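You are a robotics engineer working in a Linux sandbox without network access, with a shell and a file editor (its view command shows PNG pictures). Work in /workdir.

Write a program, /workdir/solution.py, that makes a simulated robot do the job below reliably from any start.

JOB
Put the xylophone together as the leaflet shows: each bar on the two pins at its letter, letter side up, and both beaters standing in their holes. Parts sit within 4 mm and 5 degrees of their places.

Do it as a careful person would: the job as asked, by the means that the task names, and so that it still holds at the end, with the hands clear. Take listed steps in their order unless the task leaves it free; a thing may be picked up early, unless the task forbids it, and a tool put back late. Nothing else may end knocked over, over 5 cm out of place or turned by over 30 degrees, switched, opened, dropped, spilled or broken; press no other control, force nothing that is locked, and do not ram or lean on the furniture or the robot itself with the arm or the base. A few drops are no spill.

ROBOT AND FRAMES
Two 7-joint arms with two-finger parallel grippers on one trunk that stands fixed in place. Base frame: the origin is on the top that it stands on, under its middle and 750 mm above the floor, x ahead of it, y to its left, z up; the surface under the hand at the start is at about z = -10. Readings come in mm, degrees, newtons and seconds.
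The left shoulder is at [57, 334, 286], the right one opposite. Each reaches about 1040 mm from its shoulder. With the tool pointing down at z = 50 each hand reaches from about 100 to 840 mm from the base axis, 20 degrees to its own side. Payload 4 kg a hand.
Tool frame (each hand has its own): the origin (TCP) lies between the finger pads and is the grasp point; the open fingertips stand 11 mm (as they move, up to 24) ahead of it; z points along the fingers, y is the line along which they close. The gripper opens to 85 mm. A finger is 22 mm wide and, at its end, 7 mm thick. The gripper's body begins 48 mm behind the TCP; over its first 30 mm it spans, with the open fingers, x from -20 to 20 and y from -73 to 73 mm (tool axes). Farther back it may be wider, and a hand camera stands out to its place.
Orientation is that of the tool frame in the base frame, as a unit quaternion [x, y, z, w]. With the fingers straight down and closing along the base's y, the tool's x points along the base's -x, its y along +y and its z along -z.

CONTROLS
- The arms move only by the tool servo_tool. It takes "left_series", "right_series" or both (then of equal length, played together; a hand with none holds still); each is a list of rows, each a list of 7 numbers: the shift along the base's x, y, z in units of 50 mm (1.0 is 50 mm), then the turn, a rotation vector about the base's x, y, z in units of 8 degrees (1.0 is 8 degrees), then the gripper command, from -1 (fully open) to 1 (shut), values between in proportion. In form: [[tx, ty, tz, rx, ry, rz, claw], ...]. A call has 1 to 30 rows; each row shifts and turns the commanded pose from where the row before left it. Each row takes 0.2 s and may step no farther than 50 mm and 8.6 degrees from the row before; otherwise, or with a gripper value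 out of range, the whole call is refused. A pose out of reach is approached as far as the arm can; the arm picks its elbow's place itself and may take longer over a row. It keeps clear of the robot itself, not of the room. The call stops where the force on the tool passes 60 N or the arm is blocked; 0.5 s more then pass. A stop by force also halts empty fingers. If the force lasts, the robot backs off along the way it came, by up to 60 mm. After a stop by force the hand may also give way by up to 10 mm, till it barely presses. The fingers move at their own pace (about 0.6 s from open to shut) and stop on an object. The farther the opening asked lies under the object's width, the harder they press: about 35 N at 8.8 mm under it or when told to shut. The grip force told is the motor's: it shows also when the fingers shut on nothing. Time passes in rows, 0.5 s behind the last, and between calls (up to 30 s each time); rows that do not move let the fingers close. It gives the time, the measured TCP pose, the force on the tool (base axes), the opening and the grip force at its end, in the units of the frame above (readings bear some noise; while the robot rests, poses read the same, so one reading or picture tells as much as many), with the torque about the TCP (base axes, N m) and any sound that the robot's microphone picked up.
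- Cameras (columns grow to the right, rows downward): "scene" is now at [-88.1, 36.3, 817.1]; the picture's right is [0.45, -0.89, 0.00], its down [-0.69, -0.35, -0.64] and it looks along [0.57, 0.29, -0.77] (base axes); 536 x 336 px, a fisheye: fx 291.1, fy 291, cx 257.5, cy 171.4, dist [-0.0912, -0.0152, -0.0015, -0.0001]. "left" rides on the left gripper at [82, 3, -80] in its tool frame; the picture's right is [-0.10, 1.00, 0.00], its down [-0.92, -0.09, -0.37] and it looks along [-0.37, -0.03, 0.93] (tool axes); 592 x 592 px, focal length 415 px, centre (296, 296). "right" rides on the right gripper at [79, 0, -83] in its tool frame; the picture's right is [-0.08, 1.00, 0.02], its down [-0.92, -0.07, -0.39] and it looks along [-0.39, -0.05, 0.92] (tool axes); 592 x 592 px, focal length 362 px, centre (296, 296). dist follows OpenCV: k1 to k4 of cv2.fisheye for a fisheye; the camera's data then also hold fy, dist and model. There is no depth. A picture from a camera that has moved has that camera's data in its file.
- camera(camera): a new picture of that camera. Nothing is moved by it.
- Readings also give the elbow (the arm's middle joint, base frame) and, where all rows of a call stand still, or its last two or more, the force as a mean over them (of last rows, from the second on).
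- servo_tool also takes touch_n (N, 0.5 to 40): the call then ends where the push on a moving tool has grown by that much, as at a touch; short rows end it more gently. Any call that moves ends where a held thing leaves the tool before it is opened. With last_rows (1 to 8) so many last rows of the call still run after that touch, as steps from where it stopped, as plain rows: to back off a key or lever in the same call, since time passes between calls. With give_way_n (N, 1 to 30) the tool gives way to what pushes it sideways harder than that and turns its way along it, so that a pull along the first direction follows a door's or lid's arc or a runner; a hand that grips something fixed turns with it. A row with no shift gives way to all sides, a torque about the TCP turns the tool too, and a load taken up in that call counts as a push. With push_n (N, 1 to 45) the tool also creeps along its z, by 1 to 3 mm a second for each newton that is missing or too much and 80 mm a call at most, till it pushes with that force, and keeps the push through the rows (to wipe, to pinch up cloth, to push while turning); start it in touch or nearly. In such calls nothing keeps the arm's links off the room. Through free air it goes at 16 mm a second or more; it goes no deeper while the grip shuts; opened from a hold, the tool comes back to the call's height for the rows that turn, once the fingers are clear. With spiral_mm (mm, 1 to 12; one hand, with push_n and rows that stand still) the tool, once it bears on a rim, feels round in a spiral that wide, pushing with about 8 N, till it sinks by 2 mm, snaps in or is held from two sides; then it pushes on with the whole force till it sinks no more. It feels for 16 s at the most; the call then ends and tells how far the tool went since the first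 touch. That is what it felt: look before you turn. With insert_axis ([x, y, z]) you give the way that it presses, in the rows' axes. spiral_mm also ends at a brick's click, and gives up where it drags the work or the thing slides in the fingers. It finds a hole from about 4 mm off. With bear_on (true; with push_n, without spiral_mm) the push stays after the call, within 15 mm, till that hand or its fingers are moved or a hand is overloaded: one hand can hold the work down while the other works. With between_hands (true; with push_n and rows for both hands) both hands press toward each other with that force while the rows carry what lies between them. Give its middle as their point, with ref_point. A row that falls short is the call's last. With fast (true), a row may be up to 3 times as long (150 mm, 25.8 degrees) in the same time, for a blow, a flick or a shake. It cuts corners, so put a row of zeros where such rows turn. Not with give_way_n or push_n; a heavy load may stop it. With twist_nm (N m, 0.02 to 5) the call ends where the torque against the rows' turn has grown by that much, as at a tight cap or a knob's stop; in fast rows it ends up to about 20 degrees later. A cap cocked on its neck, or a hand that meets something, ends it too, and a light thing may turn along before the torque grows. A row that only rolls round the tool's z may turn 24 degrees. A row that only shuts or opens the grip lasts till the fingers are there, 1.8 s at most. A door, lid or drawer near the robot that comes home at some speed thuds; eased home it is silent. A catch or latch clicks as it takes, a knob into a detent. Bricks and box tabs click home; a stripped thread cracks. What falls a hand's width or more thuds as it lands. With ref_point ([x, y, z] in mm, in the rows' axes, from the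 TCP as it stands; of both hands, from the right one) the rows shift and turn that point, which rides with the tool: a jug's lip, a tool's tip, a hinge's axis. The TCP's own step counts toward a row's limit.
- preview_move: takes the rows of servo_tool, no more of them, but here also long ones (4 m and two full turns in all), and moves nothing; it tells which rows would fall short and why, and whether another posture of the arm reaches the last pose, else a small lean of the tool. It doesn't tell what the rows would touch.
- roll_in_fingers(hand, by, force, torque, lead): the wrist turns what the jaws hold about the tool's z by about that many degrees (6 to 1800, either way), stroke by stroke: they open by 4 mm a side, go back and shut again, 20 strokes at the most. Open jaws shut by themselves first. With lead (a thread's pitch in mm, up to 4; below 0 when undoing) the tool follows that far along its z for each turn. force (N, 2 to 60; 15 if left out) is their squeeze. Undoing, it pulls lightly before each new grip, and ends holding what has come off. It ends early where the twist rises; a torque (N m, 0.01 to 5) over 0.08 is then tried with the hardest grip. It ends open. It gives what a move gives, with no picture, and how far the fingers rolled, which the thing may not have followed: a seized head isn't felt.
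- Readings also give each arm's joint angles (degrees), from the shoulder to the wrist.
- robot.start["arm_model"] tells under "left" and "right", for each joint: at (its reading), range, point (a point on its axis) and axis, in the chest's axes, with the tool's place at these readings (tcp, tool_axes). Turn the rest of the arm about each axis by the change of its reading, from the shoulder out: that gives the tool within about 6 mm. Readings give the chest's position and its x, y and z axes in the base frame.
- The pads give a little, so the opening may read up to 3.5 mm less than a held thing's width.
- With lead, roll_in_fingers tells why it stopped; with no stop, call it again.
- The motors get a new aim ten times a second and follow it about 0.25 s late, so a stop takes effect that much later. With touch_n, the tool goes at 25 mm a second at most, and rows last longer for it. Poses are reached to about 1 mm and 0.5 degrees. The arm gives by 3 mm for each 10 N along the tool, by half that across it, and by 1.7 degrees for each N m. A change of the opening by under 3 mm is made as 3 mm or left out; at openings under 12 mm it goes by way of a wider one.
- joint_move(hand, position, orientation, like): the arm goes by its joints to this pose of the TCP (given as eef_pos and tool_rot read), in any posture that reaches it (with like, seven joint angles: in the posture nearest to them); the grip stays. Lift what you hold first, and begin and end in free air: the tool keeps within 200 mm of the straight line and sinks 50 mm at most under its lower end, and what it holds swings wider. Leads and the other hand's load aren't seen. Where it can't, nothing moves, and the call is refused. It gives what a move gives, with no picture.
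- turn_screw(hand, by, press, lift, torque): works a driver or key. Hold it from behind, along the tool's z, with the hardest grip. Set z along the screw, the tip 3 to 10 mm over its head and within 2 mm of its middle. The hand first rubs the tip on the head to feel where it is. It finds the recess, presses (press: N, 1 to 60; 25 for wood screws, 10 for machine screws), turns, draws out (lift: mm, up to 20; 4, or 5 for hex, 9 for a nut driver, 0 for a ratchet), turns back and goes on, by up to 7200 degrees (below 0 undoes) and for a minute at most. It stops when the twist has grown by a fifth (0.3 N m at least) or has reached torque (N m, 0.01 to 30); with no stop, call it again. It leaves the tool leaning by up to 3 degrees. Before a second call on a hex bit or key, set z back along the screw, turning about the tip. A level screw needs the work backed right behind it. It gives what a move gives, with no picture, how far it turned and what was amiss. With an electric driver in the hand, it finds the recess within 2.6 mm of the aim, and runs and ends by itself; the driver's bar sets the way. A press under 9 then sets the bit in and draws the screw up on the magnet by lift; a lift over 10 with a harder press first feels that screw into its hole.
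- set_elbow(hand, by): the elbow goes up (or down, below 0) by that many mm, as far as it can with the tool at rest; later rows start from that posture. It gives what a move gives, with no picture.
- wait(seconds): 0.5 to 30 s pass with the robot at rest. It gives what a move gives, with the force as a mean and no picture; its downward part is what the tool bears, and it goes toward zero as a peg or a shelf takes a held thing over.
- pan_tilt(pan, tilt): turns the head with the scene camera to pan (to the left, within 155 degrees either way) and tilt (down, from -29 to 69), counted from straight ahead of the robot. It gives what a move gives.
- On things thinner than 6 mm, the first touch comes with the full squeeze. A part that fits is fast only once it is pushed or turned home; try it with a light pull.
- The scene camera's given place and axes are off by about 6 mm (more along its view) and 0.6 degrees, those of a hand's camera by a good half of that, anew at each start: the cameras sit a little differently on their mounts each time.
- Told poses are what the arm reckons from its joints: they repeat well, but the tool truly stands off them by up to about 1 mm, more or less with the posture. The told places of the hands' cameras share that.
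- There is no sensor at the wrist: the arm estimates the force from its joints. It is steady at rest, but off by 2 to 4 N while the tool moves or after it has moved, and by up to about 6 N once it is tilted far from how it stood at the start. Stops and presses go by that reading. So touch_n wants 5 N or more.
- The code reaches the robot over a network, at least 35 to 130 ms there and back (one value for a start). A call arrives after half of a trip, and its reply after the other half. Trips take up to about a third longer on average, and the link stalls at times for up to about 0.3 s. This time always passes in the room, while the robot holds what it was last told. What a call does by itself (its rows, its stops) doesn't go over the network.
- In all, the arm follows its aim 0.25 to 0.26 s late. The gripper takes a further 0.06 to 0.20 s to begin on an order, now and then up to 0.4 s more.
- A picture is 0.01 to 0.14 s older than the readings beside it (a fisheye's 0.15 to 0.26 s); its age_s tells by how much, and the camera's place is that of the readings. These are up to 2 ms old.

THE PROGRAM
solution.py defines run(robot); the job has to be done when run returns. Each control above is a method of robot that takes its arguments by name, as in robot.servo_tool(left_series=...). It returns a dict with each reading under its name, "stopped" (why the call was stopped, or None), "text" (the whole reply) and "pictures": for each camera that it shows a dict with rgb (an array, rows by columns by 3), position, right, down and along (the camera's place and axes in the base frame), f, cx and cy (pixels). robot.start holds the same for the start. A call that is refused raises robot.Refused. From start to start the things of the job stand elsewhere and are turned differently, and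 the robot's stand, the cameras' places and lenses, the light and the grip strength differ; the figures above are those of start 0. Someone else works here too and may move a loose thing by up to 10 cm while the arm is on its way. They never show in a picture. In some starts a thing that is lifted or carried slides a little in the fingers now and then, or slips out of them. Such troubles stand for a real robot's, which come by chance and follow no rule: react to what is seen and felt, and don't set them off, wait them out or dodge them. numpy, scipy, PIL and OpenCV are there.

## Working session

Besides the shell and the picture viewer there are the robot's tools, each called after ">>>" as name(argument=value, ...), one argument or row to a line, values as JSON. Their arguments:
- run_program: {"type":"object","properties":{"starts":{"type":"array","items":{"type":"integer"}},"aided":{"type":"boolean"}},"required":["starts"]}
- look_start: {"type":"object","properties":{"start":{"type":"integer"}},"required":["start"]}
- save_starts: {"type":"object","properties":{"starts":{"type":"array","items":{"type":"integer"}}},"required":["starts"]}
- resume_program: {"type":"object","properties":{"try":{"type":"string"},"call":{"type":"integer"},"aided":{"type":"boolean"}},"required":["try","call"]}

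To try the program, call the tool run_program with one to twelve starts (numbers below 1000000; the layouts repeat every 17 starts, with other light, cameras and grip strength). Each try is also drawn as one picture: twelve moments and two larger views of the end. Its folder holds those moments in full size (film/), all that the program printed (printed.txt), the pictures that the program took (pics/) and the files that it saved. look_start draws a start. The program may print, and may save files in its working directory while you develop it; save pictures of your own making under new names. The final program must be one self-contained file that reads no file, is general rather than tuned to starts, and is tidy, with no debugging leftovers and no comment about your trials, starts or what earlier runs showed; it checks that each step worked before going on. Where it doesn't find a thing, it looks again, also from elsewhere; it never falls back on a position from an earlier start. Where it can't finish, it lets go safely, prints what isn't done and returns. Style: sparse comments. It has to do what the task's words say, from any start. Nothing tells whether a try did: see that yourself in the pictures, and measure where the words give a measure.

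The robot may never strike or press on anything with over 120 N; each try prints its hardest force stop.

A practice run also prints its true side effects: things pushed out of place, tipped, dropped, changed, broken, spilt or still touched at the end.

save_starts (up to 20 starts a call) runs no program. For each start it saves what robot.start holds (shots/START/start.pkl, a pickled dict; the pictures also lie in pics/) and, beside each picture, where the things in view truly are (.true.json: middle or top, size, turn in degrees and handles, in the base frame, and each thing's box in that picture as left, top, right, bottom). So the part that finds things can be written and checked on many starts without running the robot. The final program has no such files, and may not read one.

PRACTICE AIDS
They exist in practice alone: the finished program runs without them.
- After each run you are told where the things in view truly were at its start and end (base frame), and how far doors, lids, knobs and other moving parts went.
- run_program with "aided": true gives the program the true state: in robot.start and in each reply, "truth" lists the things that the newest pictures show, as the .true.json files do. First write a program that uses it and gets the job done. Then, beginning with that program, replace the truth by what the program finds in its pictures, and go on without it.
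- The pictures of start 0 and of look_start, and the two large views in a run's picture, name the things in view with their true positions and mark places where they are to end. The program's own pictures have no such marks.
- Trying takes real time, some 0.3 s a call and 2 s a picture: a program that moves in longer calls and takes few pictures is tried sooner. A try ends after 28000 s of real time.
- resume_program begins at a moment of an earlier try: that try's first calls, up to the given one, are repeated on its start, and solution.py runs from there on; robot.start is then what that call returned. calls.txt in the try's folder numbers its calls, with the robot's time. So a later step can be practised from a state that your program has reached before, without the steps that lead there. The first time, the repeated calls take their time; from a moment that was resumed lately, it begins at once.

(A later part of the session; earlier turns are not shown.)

View /workdir/dev/m2.png

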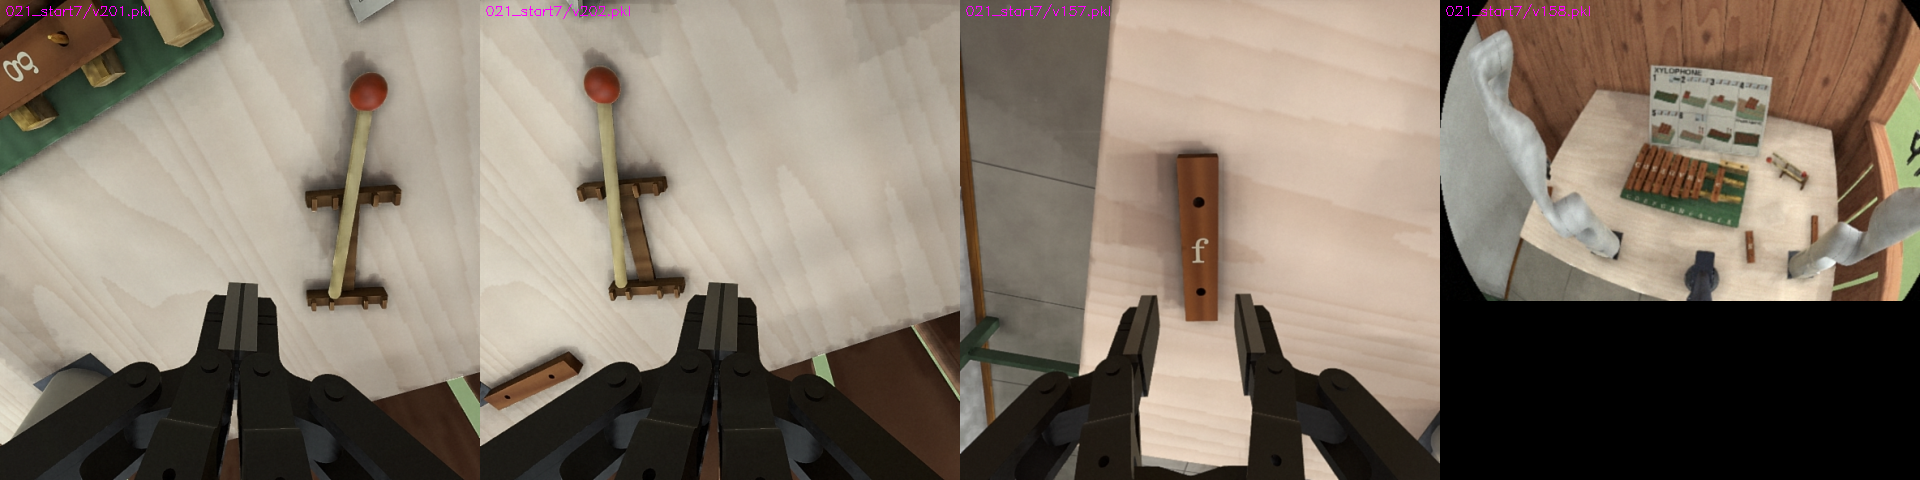

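```bash
cd /workdir && wc -l src/*.py && cat src/a_head.py src/b_view.py src/d_bars.py
```

```text
  137 src/a_head.py
  132 src/b_view.py
  167 src/c_frame.py
  204 src/d_bars.py
  152 src/e_beaters.py
  140 src/f_room.py
  180 src/g_hand.py
  228 src/h_plan.py
  584 src/i_job.py
   32 src/z_debug.py
 1956 total
"""Puts the xylophone together in the leaflet's order: the bars from C to g, then the beaters."""
import copy
import itertools
from contextlib import suppress

import cv2
import numpy as np
from scipy.optimize import differential_evolution
from scipy.spatial.transform import Rotation

# The kit at its nominal size, in mm; its actual scale is measured. The frame's x runs from C to g,
# its y from the letters to the beater block, and its z up from the table.
NOTES = "CDEFGAHcdefg"
BAR_LENGTH = 204.0 - 8.0 * np.arange(12)
HOLE_OFFSET = 0.276 * BAR_LENGTH
BAR_WIDTH, BAR_HEIGHT, HOLE_RADIUS = 25.0, 14.0, 3.5
SLOT_X, SLOT_Y = 34.0 * (np.arange(12) - 5.5), 8.5
BOARD_X, BOARD_Y, BOARD_TOP = 220.5, 118.0, 16.0
RAIL_FOOT, RAIL_CROWN, RAIL_TOP = 9.2, 8.0, 38.3
PIN_RADIUS, PIN_TOP, SEAT = 2.25, 69.0, 42.0
BLOCK_X, BLOCK_Y, BLOCK_TOP = (104.7, 215.3), (89.4, 115.6), 52.4
SOCKETS = np.array([[130.0, 102.5, BLOCK_TOP], [190.0, 102.5, BLOCK_TOP]])
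LETTERS = np.c_[SLOT_X + [-0.7, -0.3, -0.4, -0.7, -0.5, 0.1, -0.2, -0.6, 0.3, -0.5, -0.4, -0.4],
                -107.4 + np.array([0, 0, -0.2, 0.8, -0.3, -1.7, 0, -2.6, -1.1, -2.5, 0.3, 0.3]),
                np.full(12, BOARD_TOP)]
BALL_RADIUS, SHAFT_RADIUS, SHAFT_LENGTH, SOCKET_RADIUS, SOCKET_DEPTH = 12.0, 5.0, 162.0, 6.0, 30.0
REST_BOXES = (([-55, -36, 0], [-45, 36, 21]), ([45, -36, 0], [55, 36, 21]), ([-50, -8, 0], [50, 8, 4]))
LEAFLET_WIDTH, LEAFLET_HEIGHT, LEAFLET_DEPTH, LEAFLET_SLOPE = 419.0, 264.0, 192.0, 0.58
TABLE_HALF, TABLE_DEPTH, RAILING_TOP = 690.0, 740.0, 220.0

SIDE = {"left": 1, "right": -1}
UPPER_ARM, FOREARM, WRIST_TO_TCP, FINGERTIP = 420.8, 314.4, 309.5, 24.0
UP = np.array([0.0, 0.0, 1.0])


class Trouble(Exception):
    """A step did not work."""


class NotFound(Trouble):
    """A thing is nowhere to be seen."""


class NoWay(Trouble):
    """A hand cannot get to a pose."""


def first(results):
    return next(filter(None, results), None)


# ---------------------------------------------------------------- geometry

def unit(v):
    return v / np.maximum(np.linalg.norm(v, axis=-1, keepdims=True), 1e-9)


def wrap(angle):
    return (angle + 180) % 360 - 180


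def heading(v):
    return np.degrees(np.arctan2(v[1], v[0]))


def turn(rotvec):
    return Rotation.from_rotvec(rotvec, degrees=True).as_matrix()


def turn_between(start, end):
    return Rotation.from_matrix(end @ start.T).as_rotvec(degrees=True)


def pointing(yaw, lean=0.0):
    """Fingers down with the camera on the side `yaw`; `lean` swings them toward that side."""
    return Rotation.from_euler("ZYX", [yaw, -lean, 180], degrees=True).as_matrix()


def tilt_and_yaw(R):
    """The turn about a level axis and the yaw for which R is turn(tilt) @ pointing(yaw)."""
    tilt = unit(np.cross(R[:, 2], UP)) * np.degrees(np.arccos(np.clip(-R[2, 2], -1, 1)))
    return tilt, heading(turn(-tilt) @ R[:, 0])


def lattice(xs, ys, zs):
    return np.stack(np.meshgrid(xs, ys, zs, indexing="ij"), -1).astype(float)


def points(xs, ys, zs):
    return lattice(xs, ys, zs).reshape(-1, 3)


def circle(count):
    angle = np.linspace(0, 2 * np.pi, count, endpoint=False)
    return np.c_[np.cos(angle), np.sin(angle), np.zeros(count)]


def box_distance(P, low, high):
    beyond = np.maximum(np.array(low) - P, P - np.array(high))
    return np.linalg.norm(np.maximum(beyond, 0), axis=-1) + np.minimum(beyond.max(-1), 0)


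class Pose:
    """Place, orientation and scale of a thing; calling it maps the thing's points outward."""

    def __init__(self, p, R, scale=1.0):
        self.p, self.R, self.scale = np.array(p, float), R, scale

    def __call__(self, P):
        return self.scale * np.asarray(P, float) @ self.R.T + self.p

    def __matmul__(self, other):
        return Pose(self(other.p), self.R @ other.R, self.scale * other.scale)

    def inverse(self):
        return Pose(-self.p @ self.R / self.scale, self.R.T, 1 / self.scale)

    def shifted(self, by):
        return Pose(self.p + by, self.R, self.scale)

    def nudged(self, x):
        """Shifted by x[:3] and turned by x[3:6] in its own axes."""
        return Pose(self.p + self.R @ x[:3], self.R @ turn(x[3:6]), self.scale)


def apart(one, other, P):
    return np.linalg.norm(one(P) - other(P), axis=-1).max()


def robust_step(residuals, x, sigma, spread):
    """One Gauss-Newton step with a Cauchy loss and a prior of zero, give or take `sigma`."""
    r = residuals(x)
    J = np.stack([(residuals(x + 1e-4 * e) - r) / 1e-4 for e in np.eye(len(x))], 1)
    weight, prior = 1 / (1 + (r / spread) ** 2), (2 / np.asarray(sigma, float)) ** 2
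    return x - np.linalg.solve(J.T @ (J * weight[:, None]) + np.diag(prior), J.T @ (r * weight) + prior * x)


# ---------------------------------------------------------------- pictures

def sample(image, pixels, mode=cv2.INTER_LINEAR):
    flat = np.asarray(pixels, np.float32).reshape(-1, 2)
    padded = np.pad(flat, ((0, 1024 - len(flat) % 1024), (0, 0))).reshape(-1, 1024, 2)
    values = cv2.remap(image, padded, None, mode, borderMode=cv2.BORDER_REPLICATE)
    return values.reshape((-1,) + image.shape[2:])[:len(flat)].reshape(pixels.shape[:-1] + image.shape[2:])


def ramp(value, width):
    return np.clip(value / width, -1, 1)


class Camera:
    """The measured error of a camera's mount, and the levels that tell bars and board from the table in its colours."""

    def __init__(self, name):
        self.name, self.mount, self.wood, self.green = name, np.zeros(6), None, None


class View:
    """A picture with the pose from which it was taken."""

    def __init__(self, source, data):
        self.source, self.rgb, self.dist = source, data["rgb"].astype(np.float32), data.get("dist")
        axes = Rotation.from_matrix(np.c_[data["right"], data["down"], data["along"]]).as_matrix()
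        self.told = Pose(data["position"], axes)
        self.camera = self.told.nudged(source.mount)
        self.focal = np.array([data["f"], data.get("fy", data["f"])])
        self.centre = np.array([data["cx"], data["cy"]]) - 0.5
        self.smooth = cv2.GaussianBlur(self.rgb, (0, 0), 1.0)
        r, g, b = cv2.split(self.smooth + 5)
        self.light = self.rgb.mean(2)
        self.green_excess = g - r
        self.redness, self.yellowness = np.log(r / g), np.log(g / b)
        self.warmth = self.redness + 0.4 * self.yellowness
        self.tones = np.dstack([np.log(r + g + b) / 2, 2 * self.redness, 2 * self.yellowness])

    def green_level(self, board):
        """The redness below which a pixel counts as green, from points of which a good part lie on the board."""
        q = self.project(board)
        return np.percentile(sample(self.redness, q[self.shows(q)]), 8) + 0.22 if self.shows(q).any() else -9

    def wooden(self, pixels):
        return sample(self.warmth, pixels) > self.source.wood

    def wood_excess(self):
        """High on the bars, and near or below zero on all else, in shade or in light."""
        return self.smooth[..., 0] - self.smooth[..., 1] * np.exp(self.source.wood - 0.2)

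    def wood_light(self):
        """Lower in a bar's holes than on its face, whether they are dark or something shows through them."""
        return np.clip(5 * self.wood_excess(), 0.4 * self.smooth[..., 0], self.smooth[..., 0])

    def ground(self, z, step, count):
        """A square lattice on the level z, where the camera looks."""
        middle = self.camera.p + self.camera.R[:, 2] * (self.camera.p[2] - z)
        span = step * np.arange(-count, count + 1)
        return lattice(middle[0] + span, middle[1] + span, z)[:, :, 0]

    def project(self, P, camera=None):
        camera = camera or self.camera
        q = (P - camera.p) @ camera.R
        if self.dist is None:
            return q[..., :2] / np.maximum(q[..., 2:], 1.0) * self.focal + self.centre
        angle = np.arctan2(np.hypot(q[..., :1], q[..., 1:2]), q[..., 2:])
        bent = angle * np.polyval([*self.dist[::-1], 1], angle ** 2)
        return unit(q[..., :2]) * bent * self.focal + self.centre

    def ray(self, pixel):
        return unit(self.camera.R @ np.r_[(pixel - self.centre) / self.focal, 1.0])

    def shows(self, pixels, margin=5):
        return ((pixels > margin) & (pixels < np.array(self.light.shape[::-1]) - 1 - margin)).all(-1)

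    def read(self, image, P):
        return sample(image, self.project(P))

    def edges(self, image, pose, outline, reach):
        """Where `image` rises (or, in colour, changes) most steeply across each (point, tangent, outward) of an outline."""
        P, tangent, outward = outline
        q = self.project(pose(P))
        n = unit((self.project(pose(P + 0.1 * tangent)) - q)[:, ::-1] * [1, -1])
        n *= np.sign(((self.project(pose(P + 0.1 * outward)) - q) * n).sum(1, keepdims=True))
        offsets = np.arange(-reach - 1, reach + 1.01, 0.5)
        profile = sample(image, q[:, None] + n[:, None] * offsets[:, None], cv2.INTER_CUBIC)
        slope = profile[:, 2:] - profile[:, :-2]
        slope = np.linalg.norm(slope, axis=2) if image.ndim == 3 else slope
        before, here, after = slope[:, :-2], slope[:, 1:-1], slope[:, 2:]
        peaks = np.where((here > before) & (here >= after), here, 0)
        best = np.arange(len(q)), peaks.argmax(1)
        fine = 0.25 * (before - after)[best] / np.minimum((before - 2 * here + after)[best], -1e-6)
        found = q + n * (offsets[best[1] + 2] + np.clip(fine, -0.5, 0.5))[:, None]
        return found, n, peaks[best] * self.shows(found) * self.shows(q)


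class Match:
    """Points of a thing, in groups, with the pixels at which a view shows them and the directions in which those are sure."""

    def __init__(self, view):
        self.view, self.groups = view, []

    def add(self, model, pixels, normals, good):
        self.groups.append(np.c_[model, pixels, normals][good])

    def errors(self, group, pose, camera=None):
        return ((self.view.project(pose(group[:, :3]), camera) - group[:, 3:5]) * group[:, 5:]).sum(1)

    def residuals(self, pose, camera=None):
        return self.errors(np.vstack(self.groups), pose, camera)

    def support(self, pose):
        return [int((np.abs(self.errors(group, pose)) < 1.3).sum()) for group in self.groups]


def segment(start, end, outward, count):
    start, end = np.array(start, float), np.array(end, float)
    return np.stack([np.linspace(start, end, count), np.tile(unit(end - start), (count, 1)),
                     np.tile(outward, (count, 1))])


def search_on_table(score, model, table, area, yaw_ranges, scales):
    """The best score of the model's points among upright poses within these bounds, and that pose."""
    def cost(x):
        R = turn(np.outer(x[2], UP)) * x[3][:, None, None]
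        return -score(model @ R.transpose(0, 2, 1) + np.c_[x[0], x[1], np.full(x.shape[1], table)][:, None])

    best = min((differential_evolution(cost, [*area, yaws, scales], popsize=40, maxiter=70, tol=1e-3, seed=0, polish=False,
                                       vectorized=True, updating="deferred") for yaws in yaw_ranges), key=lambda found: found.fun)
    return -best.fun, Pose([*best.x[:2], table], turn(best.x[2] * UP), best.x[3])


# ---------------------------------------------------------------- bars
# A bar's own axes: origin in the middle of its lettered face, x along it, z out of that face.

def holes_of(k):
    return points([-HOLE_OFFSET[k], HOLE_OFFSET[k]], 0, -BAR_HEIGHT)


def bar_corners(k, margin, count=2):
    half = np.array([BAR_LENGTH[k], BAR_WIDTH, BAR_HEIGHT]) / 2 + margin
    return points(np.linspace(-1, 1, count), [-1, 1], [-1, 1]) * half - BAR_HEIGHT / 2 * UP


def rolled(quarters):
    """A bar's pose from the middle of its uppermost face when it has rolled by so many quarter turns."""
    height = BAR_WIDTH if quarters % 2 else BAR_HEIGHT
    return Pose(-height / 2 * UP, turn([90 * quarters, 0, 0])) @ Pose(BAR_HEIGHT / 2 * UP, np.eye(3))


def table_warmth(view, frame):
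    P = frame(points(np.r_[-480:-240:12, 240:480:12], np.arange(-150, 150, 12), 0))
    q = view.project(P)
    q = q[view.shows(q)]
    light = sample(view.light, q)
    return np.median(sample(view.warmth, q[light >= np.median(light)]))


def find_holes(view, z, scale):
    """Points on the level z where a small dark disc lies in bar-coloured wood."""
    step = 0.5 if view.camera.p[2] - z < 260 else 0.9
    plane = view.ground(z, step, 450)
    q = view.project(plane)
    red = sample(view.rgb[..., 0], q, cv2.INTER_CUBIC) + 8
    soft = cv2.GaussianBlur(red, (0, 0), 1.2 / step)
    radius = int(round(7 * scale / step))
    ring = cv2.circle(np.zeros((2 * radius + 1,) * 2, np.uint8), (radius, radius), radius, 1)
    depth = 1 - soft / cv2.erode(soft, ring)
    wooden = cv2.erode((view.wooden(q) & view.shows(q, 1)).astype(np.uint8), ring, borderValue=0)
    holes = []
    for i, j in np.argwhere((depth > 0.2) & (wooden > 0) & (depth == cv2.dilate(depth, np.ones_like(ring)))):
        box = np.s_[i - radius:i + radius + 1, j - radius:j + radius + 1]
        around = np.median(red[box][ring > 0])
        near = np.linalg.norm(plane[box] - plane[i, j], axis=2) < 6.5 * scale
        weight = np.clip((around - red[box]) / (around - soft[i, j]) - 0.3, 0, 0.3) * near
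        holes.append(np.average(plane[box].reshape(-1, 3), 0, weight.ravel()))
    return holes


def bar_likeness(view, bar, k):
    """Share of the face that has the bars' colour, and share of the surroundings that has not."""
    half = BAR_LENGTH[k] / 2
    face = points(np.linspace(3 - half, half - 3, 30), [-10, 0, 10], 0)
    plain = (face[:, 1] != 0) | ((np.abs(face[:, 0]) > 13) & (np.abs(np.abs(face[:, 0]) - HOLE_OFFSET[k]) > 6))
    q = view.project(bar(face[plain]))
    seen = view.shows(q)
    if seen.mean() < 0.7:
        return 0.0, 0.0
    around = np.vstack([points(np.linspace(-half, half, 10), [-16, 16], 0), points([-half - 4, half + 4], [-8, -4, 0, 4, 8], 0)])
    outside = view.wooden(view.project(bar(around))) & view.wooden(view.project(bar(around - BAR_HEIGHT * UP)))
    return view.wooden(q[seen]).mean(), 1 - outside.mean()


def shows_letter(view, bar):
    patch = view.read(view.light, bar(points(np.linspace(-14, 14, 40), np.linspace(-9, 9, 26), 0)))
    return np.percentile(patch, 97) > 1.25 * np.median(patch) + 5


def find_bars(view, z, scale):
    """The bars that lie level with their upper face at z, by note; the spacing of the holes tells it."""
    holes, pairs = find_holes(view, z, scale), []
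    for (i, a), (j, b) in itertools.combinations(enumerate(holes), 2):
        misfit = np.abs(np.linalg.norm(b - a) / scale - 2 * HOLE_OFFSET)
        k = int(misfit.argmin())
        if misfit[k] < 1.7:
            bar = Pose((a + b) / 2, turn(heading(b - a) * UP), scale)
            face, around = bar_likeness(view, bar, k)
            if face > 0.85 and around > 0.5:
                pairs.append((face + around, {i, j}, k, bar))
                bar.dbg = (np.linalg.norm(b - a) / scale - 2 * HOLE_OFFSET[k], face, around)  #D
    bars, used = {}, set()
    for _, ends, k, bar in sorted(pairs, key=lambda pair: -pair[0]):
        if not ends & used and k not in bars:
            bars[k] = bar
            used |= ends
    return bars


def bar_outline(k, eye):
    """Edges of a bar against its surroundings as seen from `eye` in its own axes, and its holes' rims."""
    half = np.array([BAR_LENGTH[k], BAR_WIDTH, BAR_HEIGHT]) / 2
    middle, axes, edges = -half[2] * UP, np.eye(3), []
    for (i, j), a, b in itertools.product(((1, 2), (0, 2)), (1, -1), (1, -1)):
        facing = [sign * (eye - middle)[axis] > half[axis] for axis, sign in ((i, a), (j, b))]
        if facing[0] != facing[1]:
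            corner, run = middle + a * half * axes[i] + b * half * axes[j], (half - 2.5) * axes[1 - i]
            edges.append(segment(corner - run, corner + run, a * axes[i] + b * axes[j], 60 if i else 10))
    rim, z = circle(32), 0 if eye[2] > 0 else -BAR_HEIGHT
    rims = [np.stack([rim * HOLE_RADIUS + [x, 0, z], np.cross(UP, rim), rim]) for x in (HOLE_OFFSET[k], -HOLE_OFFSET[k])]
    return np.concatenate(edges, 1), np.concatenate(rims, 1)


class BarMatch(Match):
    """Edges and hole rims of a bar found in a view near where they are expected."""

    def __init__(self, view, bar, k, reach):
        super().__init__(view)
        border, rims = bar_outline(k, bar.inverse()(view.camera.p))
        found, n, strength = view.edges(-view.wood_excess(), bar, border, reach)
        inner, outer = sample(view.warmth, np.stack([found - 3 * n, found + 3 * n]))
        self.add(border[0], found, n, (strength > 1.5) & (inner > np.maximum(view.source.wood, outer + 0.1)))
        light = view.wood_light()
        found, n, strength = view.edges(light, bar, rims, reach)
        inner, outer = sample(light, np.stack([found - 2.5 * n, found + 2.5 * n]))
        self.add(rims[0], found, n, (strength > 2) & (inner < 0.75 * outer))


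def fit_bar(views, bar, k, sigma, reaches, x=(0,) * 6):
    """The bar as the views show it near this pose, and how many points on its edges and on its rims bear that out."""
    x = np.array(x, float)
    for reach in reaches:
        matches = [BarMatch(view, bar.nudged(x), k, reach) for view in views]
        x = robust_step(lambda y: np.concatenate([match.residuals(bar.nudged(y)) for match in matches]), x, sigma, reach / 3)
    support = np.sum([match.support(bar.nudged(x)) for match in matches], 0)
    log("   bar fit", x, support)  #D
    return bar.nudged(x), *support


def fit_held_bar(view, expected, k):
    """The bar between the jaws, where it may have slid or swung; None if it isn't seen."""
    hole = np.array([HOLE_OFFSET[k], 0, 0])
    along = np.linspace(-35, 55, 14)
    model = np.vstack([hole + 2 * circle(8), hole + 5.5 * circle(8), 2 * circle(8) - hole, 6 * circle(8) - hole,
                       points(along, [-11, 11], 0), points(along, [-14.5, 14.5], 0)])
    slips = points(np.arange(-30, 30.1, 1.5), np.arange(-10, 6.1, 2), np.arange(-30, 30.1, 2))
    P = model @ turn(slips[:, 2:] * [0, 1, 0]).transpose(0, 2, 1) + (slips[:, [0, 0, 1]] * [1, 0, 1])[:, None]
    q = view.project(expected(P))
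    light = sample(view.wood_light(), q[:, :32]).reshape(-1, 2, 2, 8) + 8
    holes = ramp(1 - light[:, :, 0] / light[:, :, 1], 0.35) * view.shows(q[:, :32], 0).reshape(-1, 2, 2, 8).all(2)
    wooden = ramp(sample(view.warmth, q[:, 32:]) - view.source.wood - 0.1, 0.15).reshape(-1, 2, 28).mean(2)
    score = holes.mean(2) @ [1, 0.5] + (wooden[:, 0] - wooden[:, 1]) / 2 - np.abs(slips) @ [0.002, 0.004, 0.003]
    slip = slips[score.argmax()]
    bar, border, rims = fit_bar([view], expected, k, [20, 2, 10, 0.3, 20, 2], (10, 8, 6, 4, 3, 3), [slip[0], 0, slip[1], 0, slip[2], 0])
    return bar if border >= 30 and rims >= 14 else None


def is_seated(view, slot, k):
    bar, border, rims = fit_bar([view], slot, k, [1.5, 1.5, 1, 0.1, 0.5, 1.5], (7, 5, 3, 2))
    log("   seated", bar_likeness(view, bar, k)[0], shows_letter(view, bar))  #D
    return (border + rims >= 40 and apart(bar, slot, holes_of(k)) < 4.5
            and bar_likeness(view, bar, k)[0] > 0.8 and shows_letter(view, bar))


def spare_wood(view, known):
    """A map of the bars' colour; it counts half within the `known` boxes and where it runs out of the picture, as walls do."""
    spare = np.ones(view.warmth.shape, np.uint8)
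    for corners in known:
        cv2.fillConvexPoly(spare, cv2.convexHull(view.project(corners).round().astype(np.int32)), 0)
    wooden = cv2.morphologyEx((view.warmth > view.source.wood).astype(np.uint8), cv2.MORPH_CLOSE, np.ones((7, 7)))
    labels = cv2.connectedComponents(wooden * spare)[1]
    spare[np.isin(labels, np.r_[labels[[0, -1]].ravel(), labels[:, [0, -1]].ravel()])] = 0
    return cv2.GaussianBlur(wooden * (1 + spare) / np.float32(2), (0, 0), 1.2)


def spot_stray_bar(views, k, place, scale, known):
    """Rough pose of a bar that lies anyhow near a place on the table: it covers spare wood in all views."""
    def wood(P):
        pixels = [view.project(P) for view in views]
        return np.mean([sample(image, q) * view.shows(q) for view, image, q in zip(views, images, pixels)], 0) ** 2

    def cost(x):
        R = Rotation.from_euler("ZYX", x[3:].T, degrees=True).as_matrix()
        P = model @ R.transpose(0, 2, 1) + x[:3].T[:, None]
        return -(wood(place + P) * (P[..., 2] > 0)).mean(1)

    images, model = [spare_wood(view, known) for view in views], scale * (bar_corners(k, -1.5, 14) + BAR_HEIGHT / 2 * UP)
    cells = points(np.arange(-180, 181, 4), np.arange(-180, 181, 4), np.arange(7, 85, 5))
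    hits = cells[np.argsort(wood(place + cells))[-600:]]
    random = np.random.default_rng(0)
    a, b = random.choice(hits, (2, 300))
    guesses = np.c_[(a + b) / 2, heading((b - a).T), random.uniform(-10, 10, 300), random.uniform(-45, 135, 300)]
    best = differential_evolution(cost, [(-220, 220), (-220, 220), (5, 90), (-200, 200), (-40, 40), (-60, 150)], init=guesses,
                                  maxiter=150, tol=1e-3, seed=0, polish=False, vectorized=True, updating="deferred")
    log("   stray", best.x, -best.fun)  #D
    middle = Pose(place + best.x[:3], Rotation.from_euler("ZYX", best.x[3:], degrees=True).as_matrix(), scale)
    return middle @ Pose(BAR_HEIGHT / 2 * UP, np.eye(3)) if -best.fun > 0.3 else None


def fit_stray_bar(views, rough, k):
    """The exact pose of a bar that lies anyhow, lettered face and all; None if the views don't bear it out."""
    roll = heading(rough.R[2, [2, 1]]) / 90
    guesses = [rough @ Pose(-7 * UP, turn([90 * quarters, 0, 0])) @ Pose(7 * UP, np.eye(3)) for quarters in (0, -roll, 1 - roll)]
    bar, border, rims = max((fit_bar(views, guess, k, [5, 5, 5, 15, 5, 5], (8, 6, 4, 3, 2, 2)) for guess in guesses),
                            key=lambda fit: fit[1] + 2 * fit[2])
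    facing = [unit(view.camera.p - bar.p) @ bar.R[:, 2] for view in views]
    best = np.abs(facing).argmax()
    bar = bar if facing[best] > 0 else bar @ rolled(2)
    bar = bar if shows_letter(views[best], bar) else bar @ rolled(2)
    return bar if border + rims >= 80 * len(views) else None


def refit_stray_bar(view, expected, k):
    bar, border, rims = fit_bar([view], expected, k, [3, 3, 3, 0.5, 0.5, 0.5], (12, 8, 5, 3))
    return bar if border + rims >= 35 else None
```

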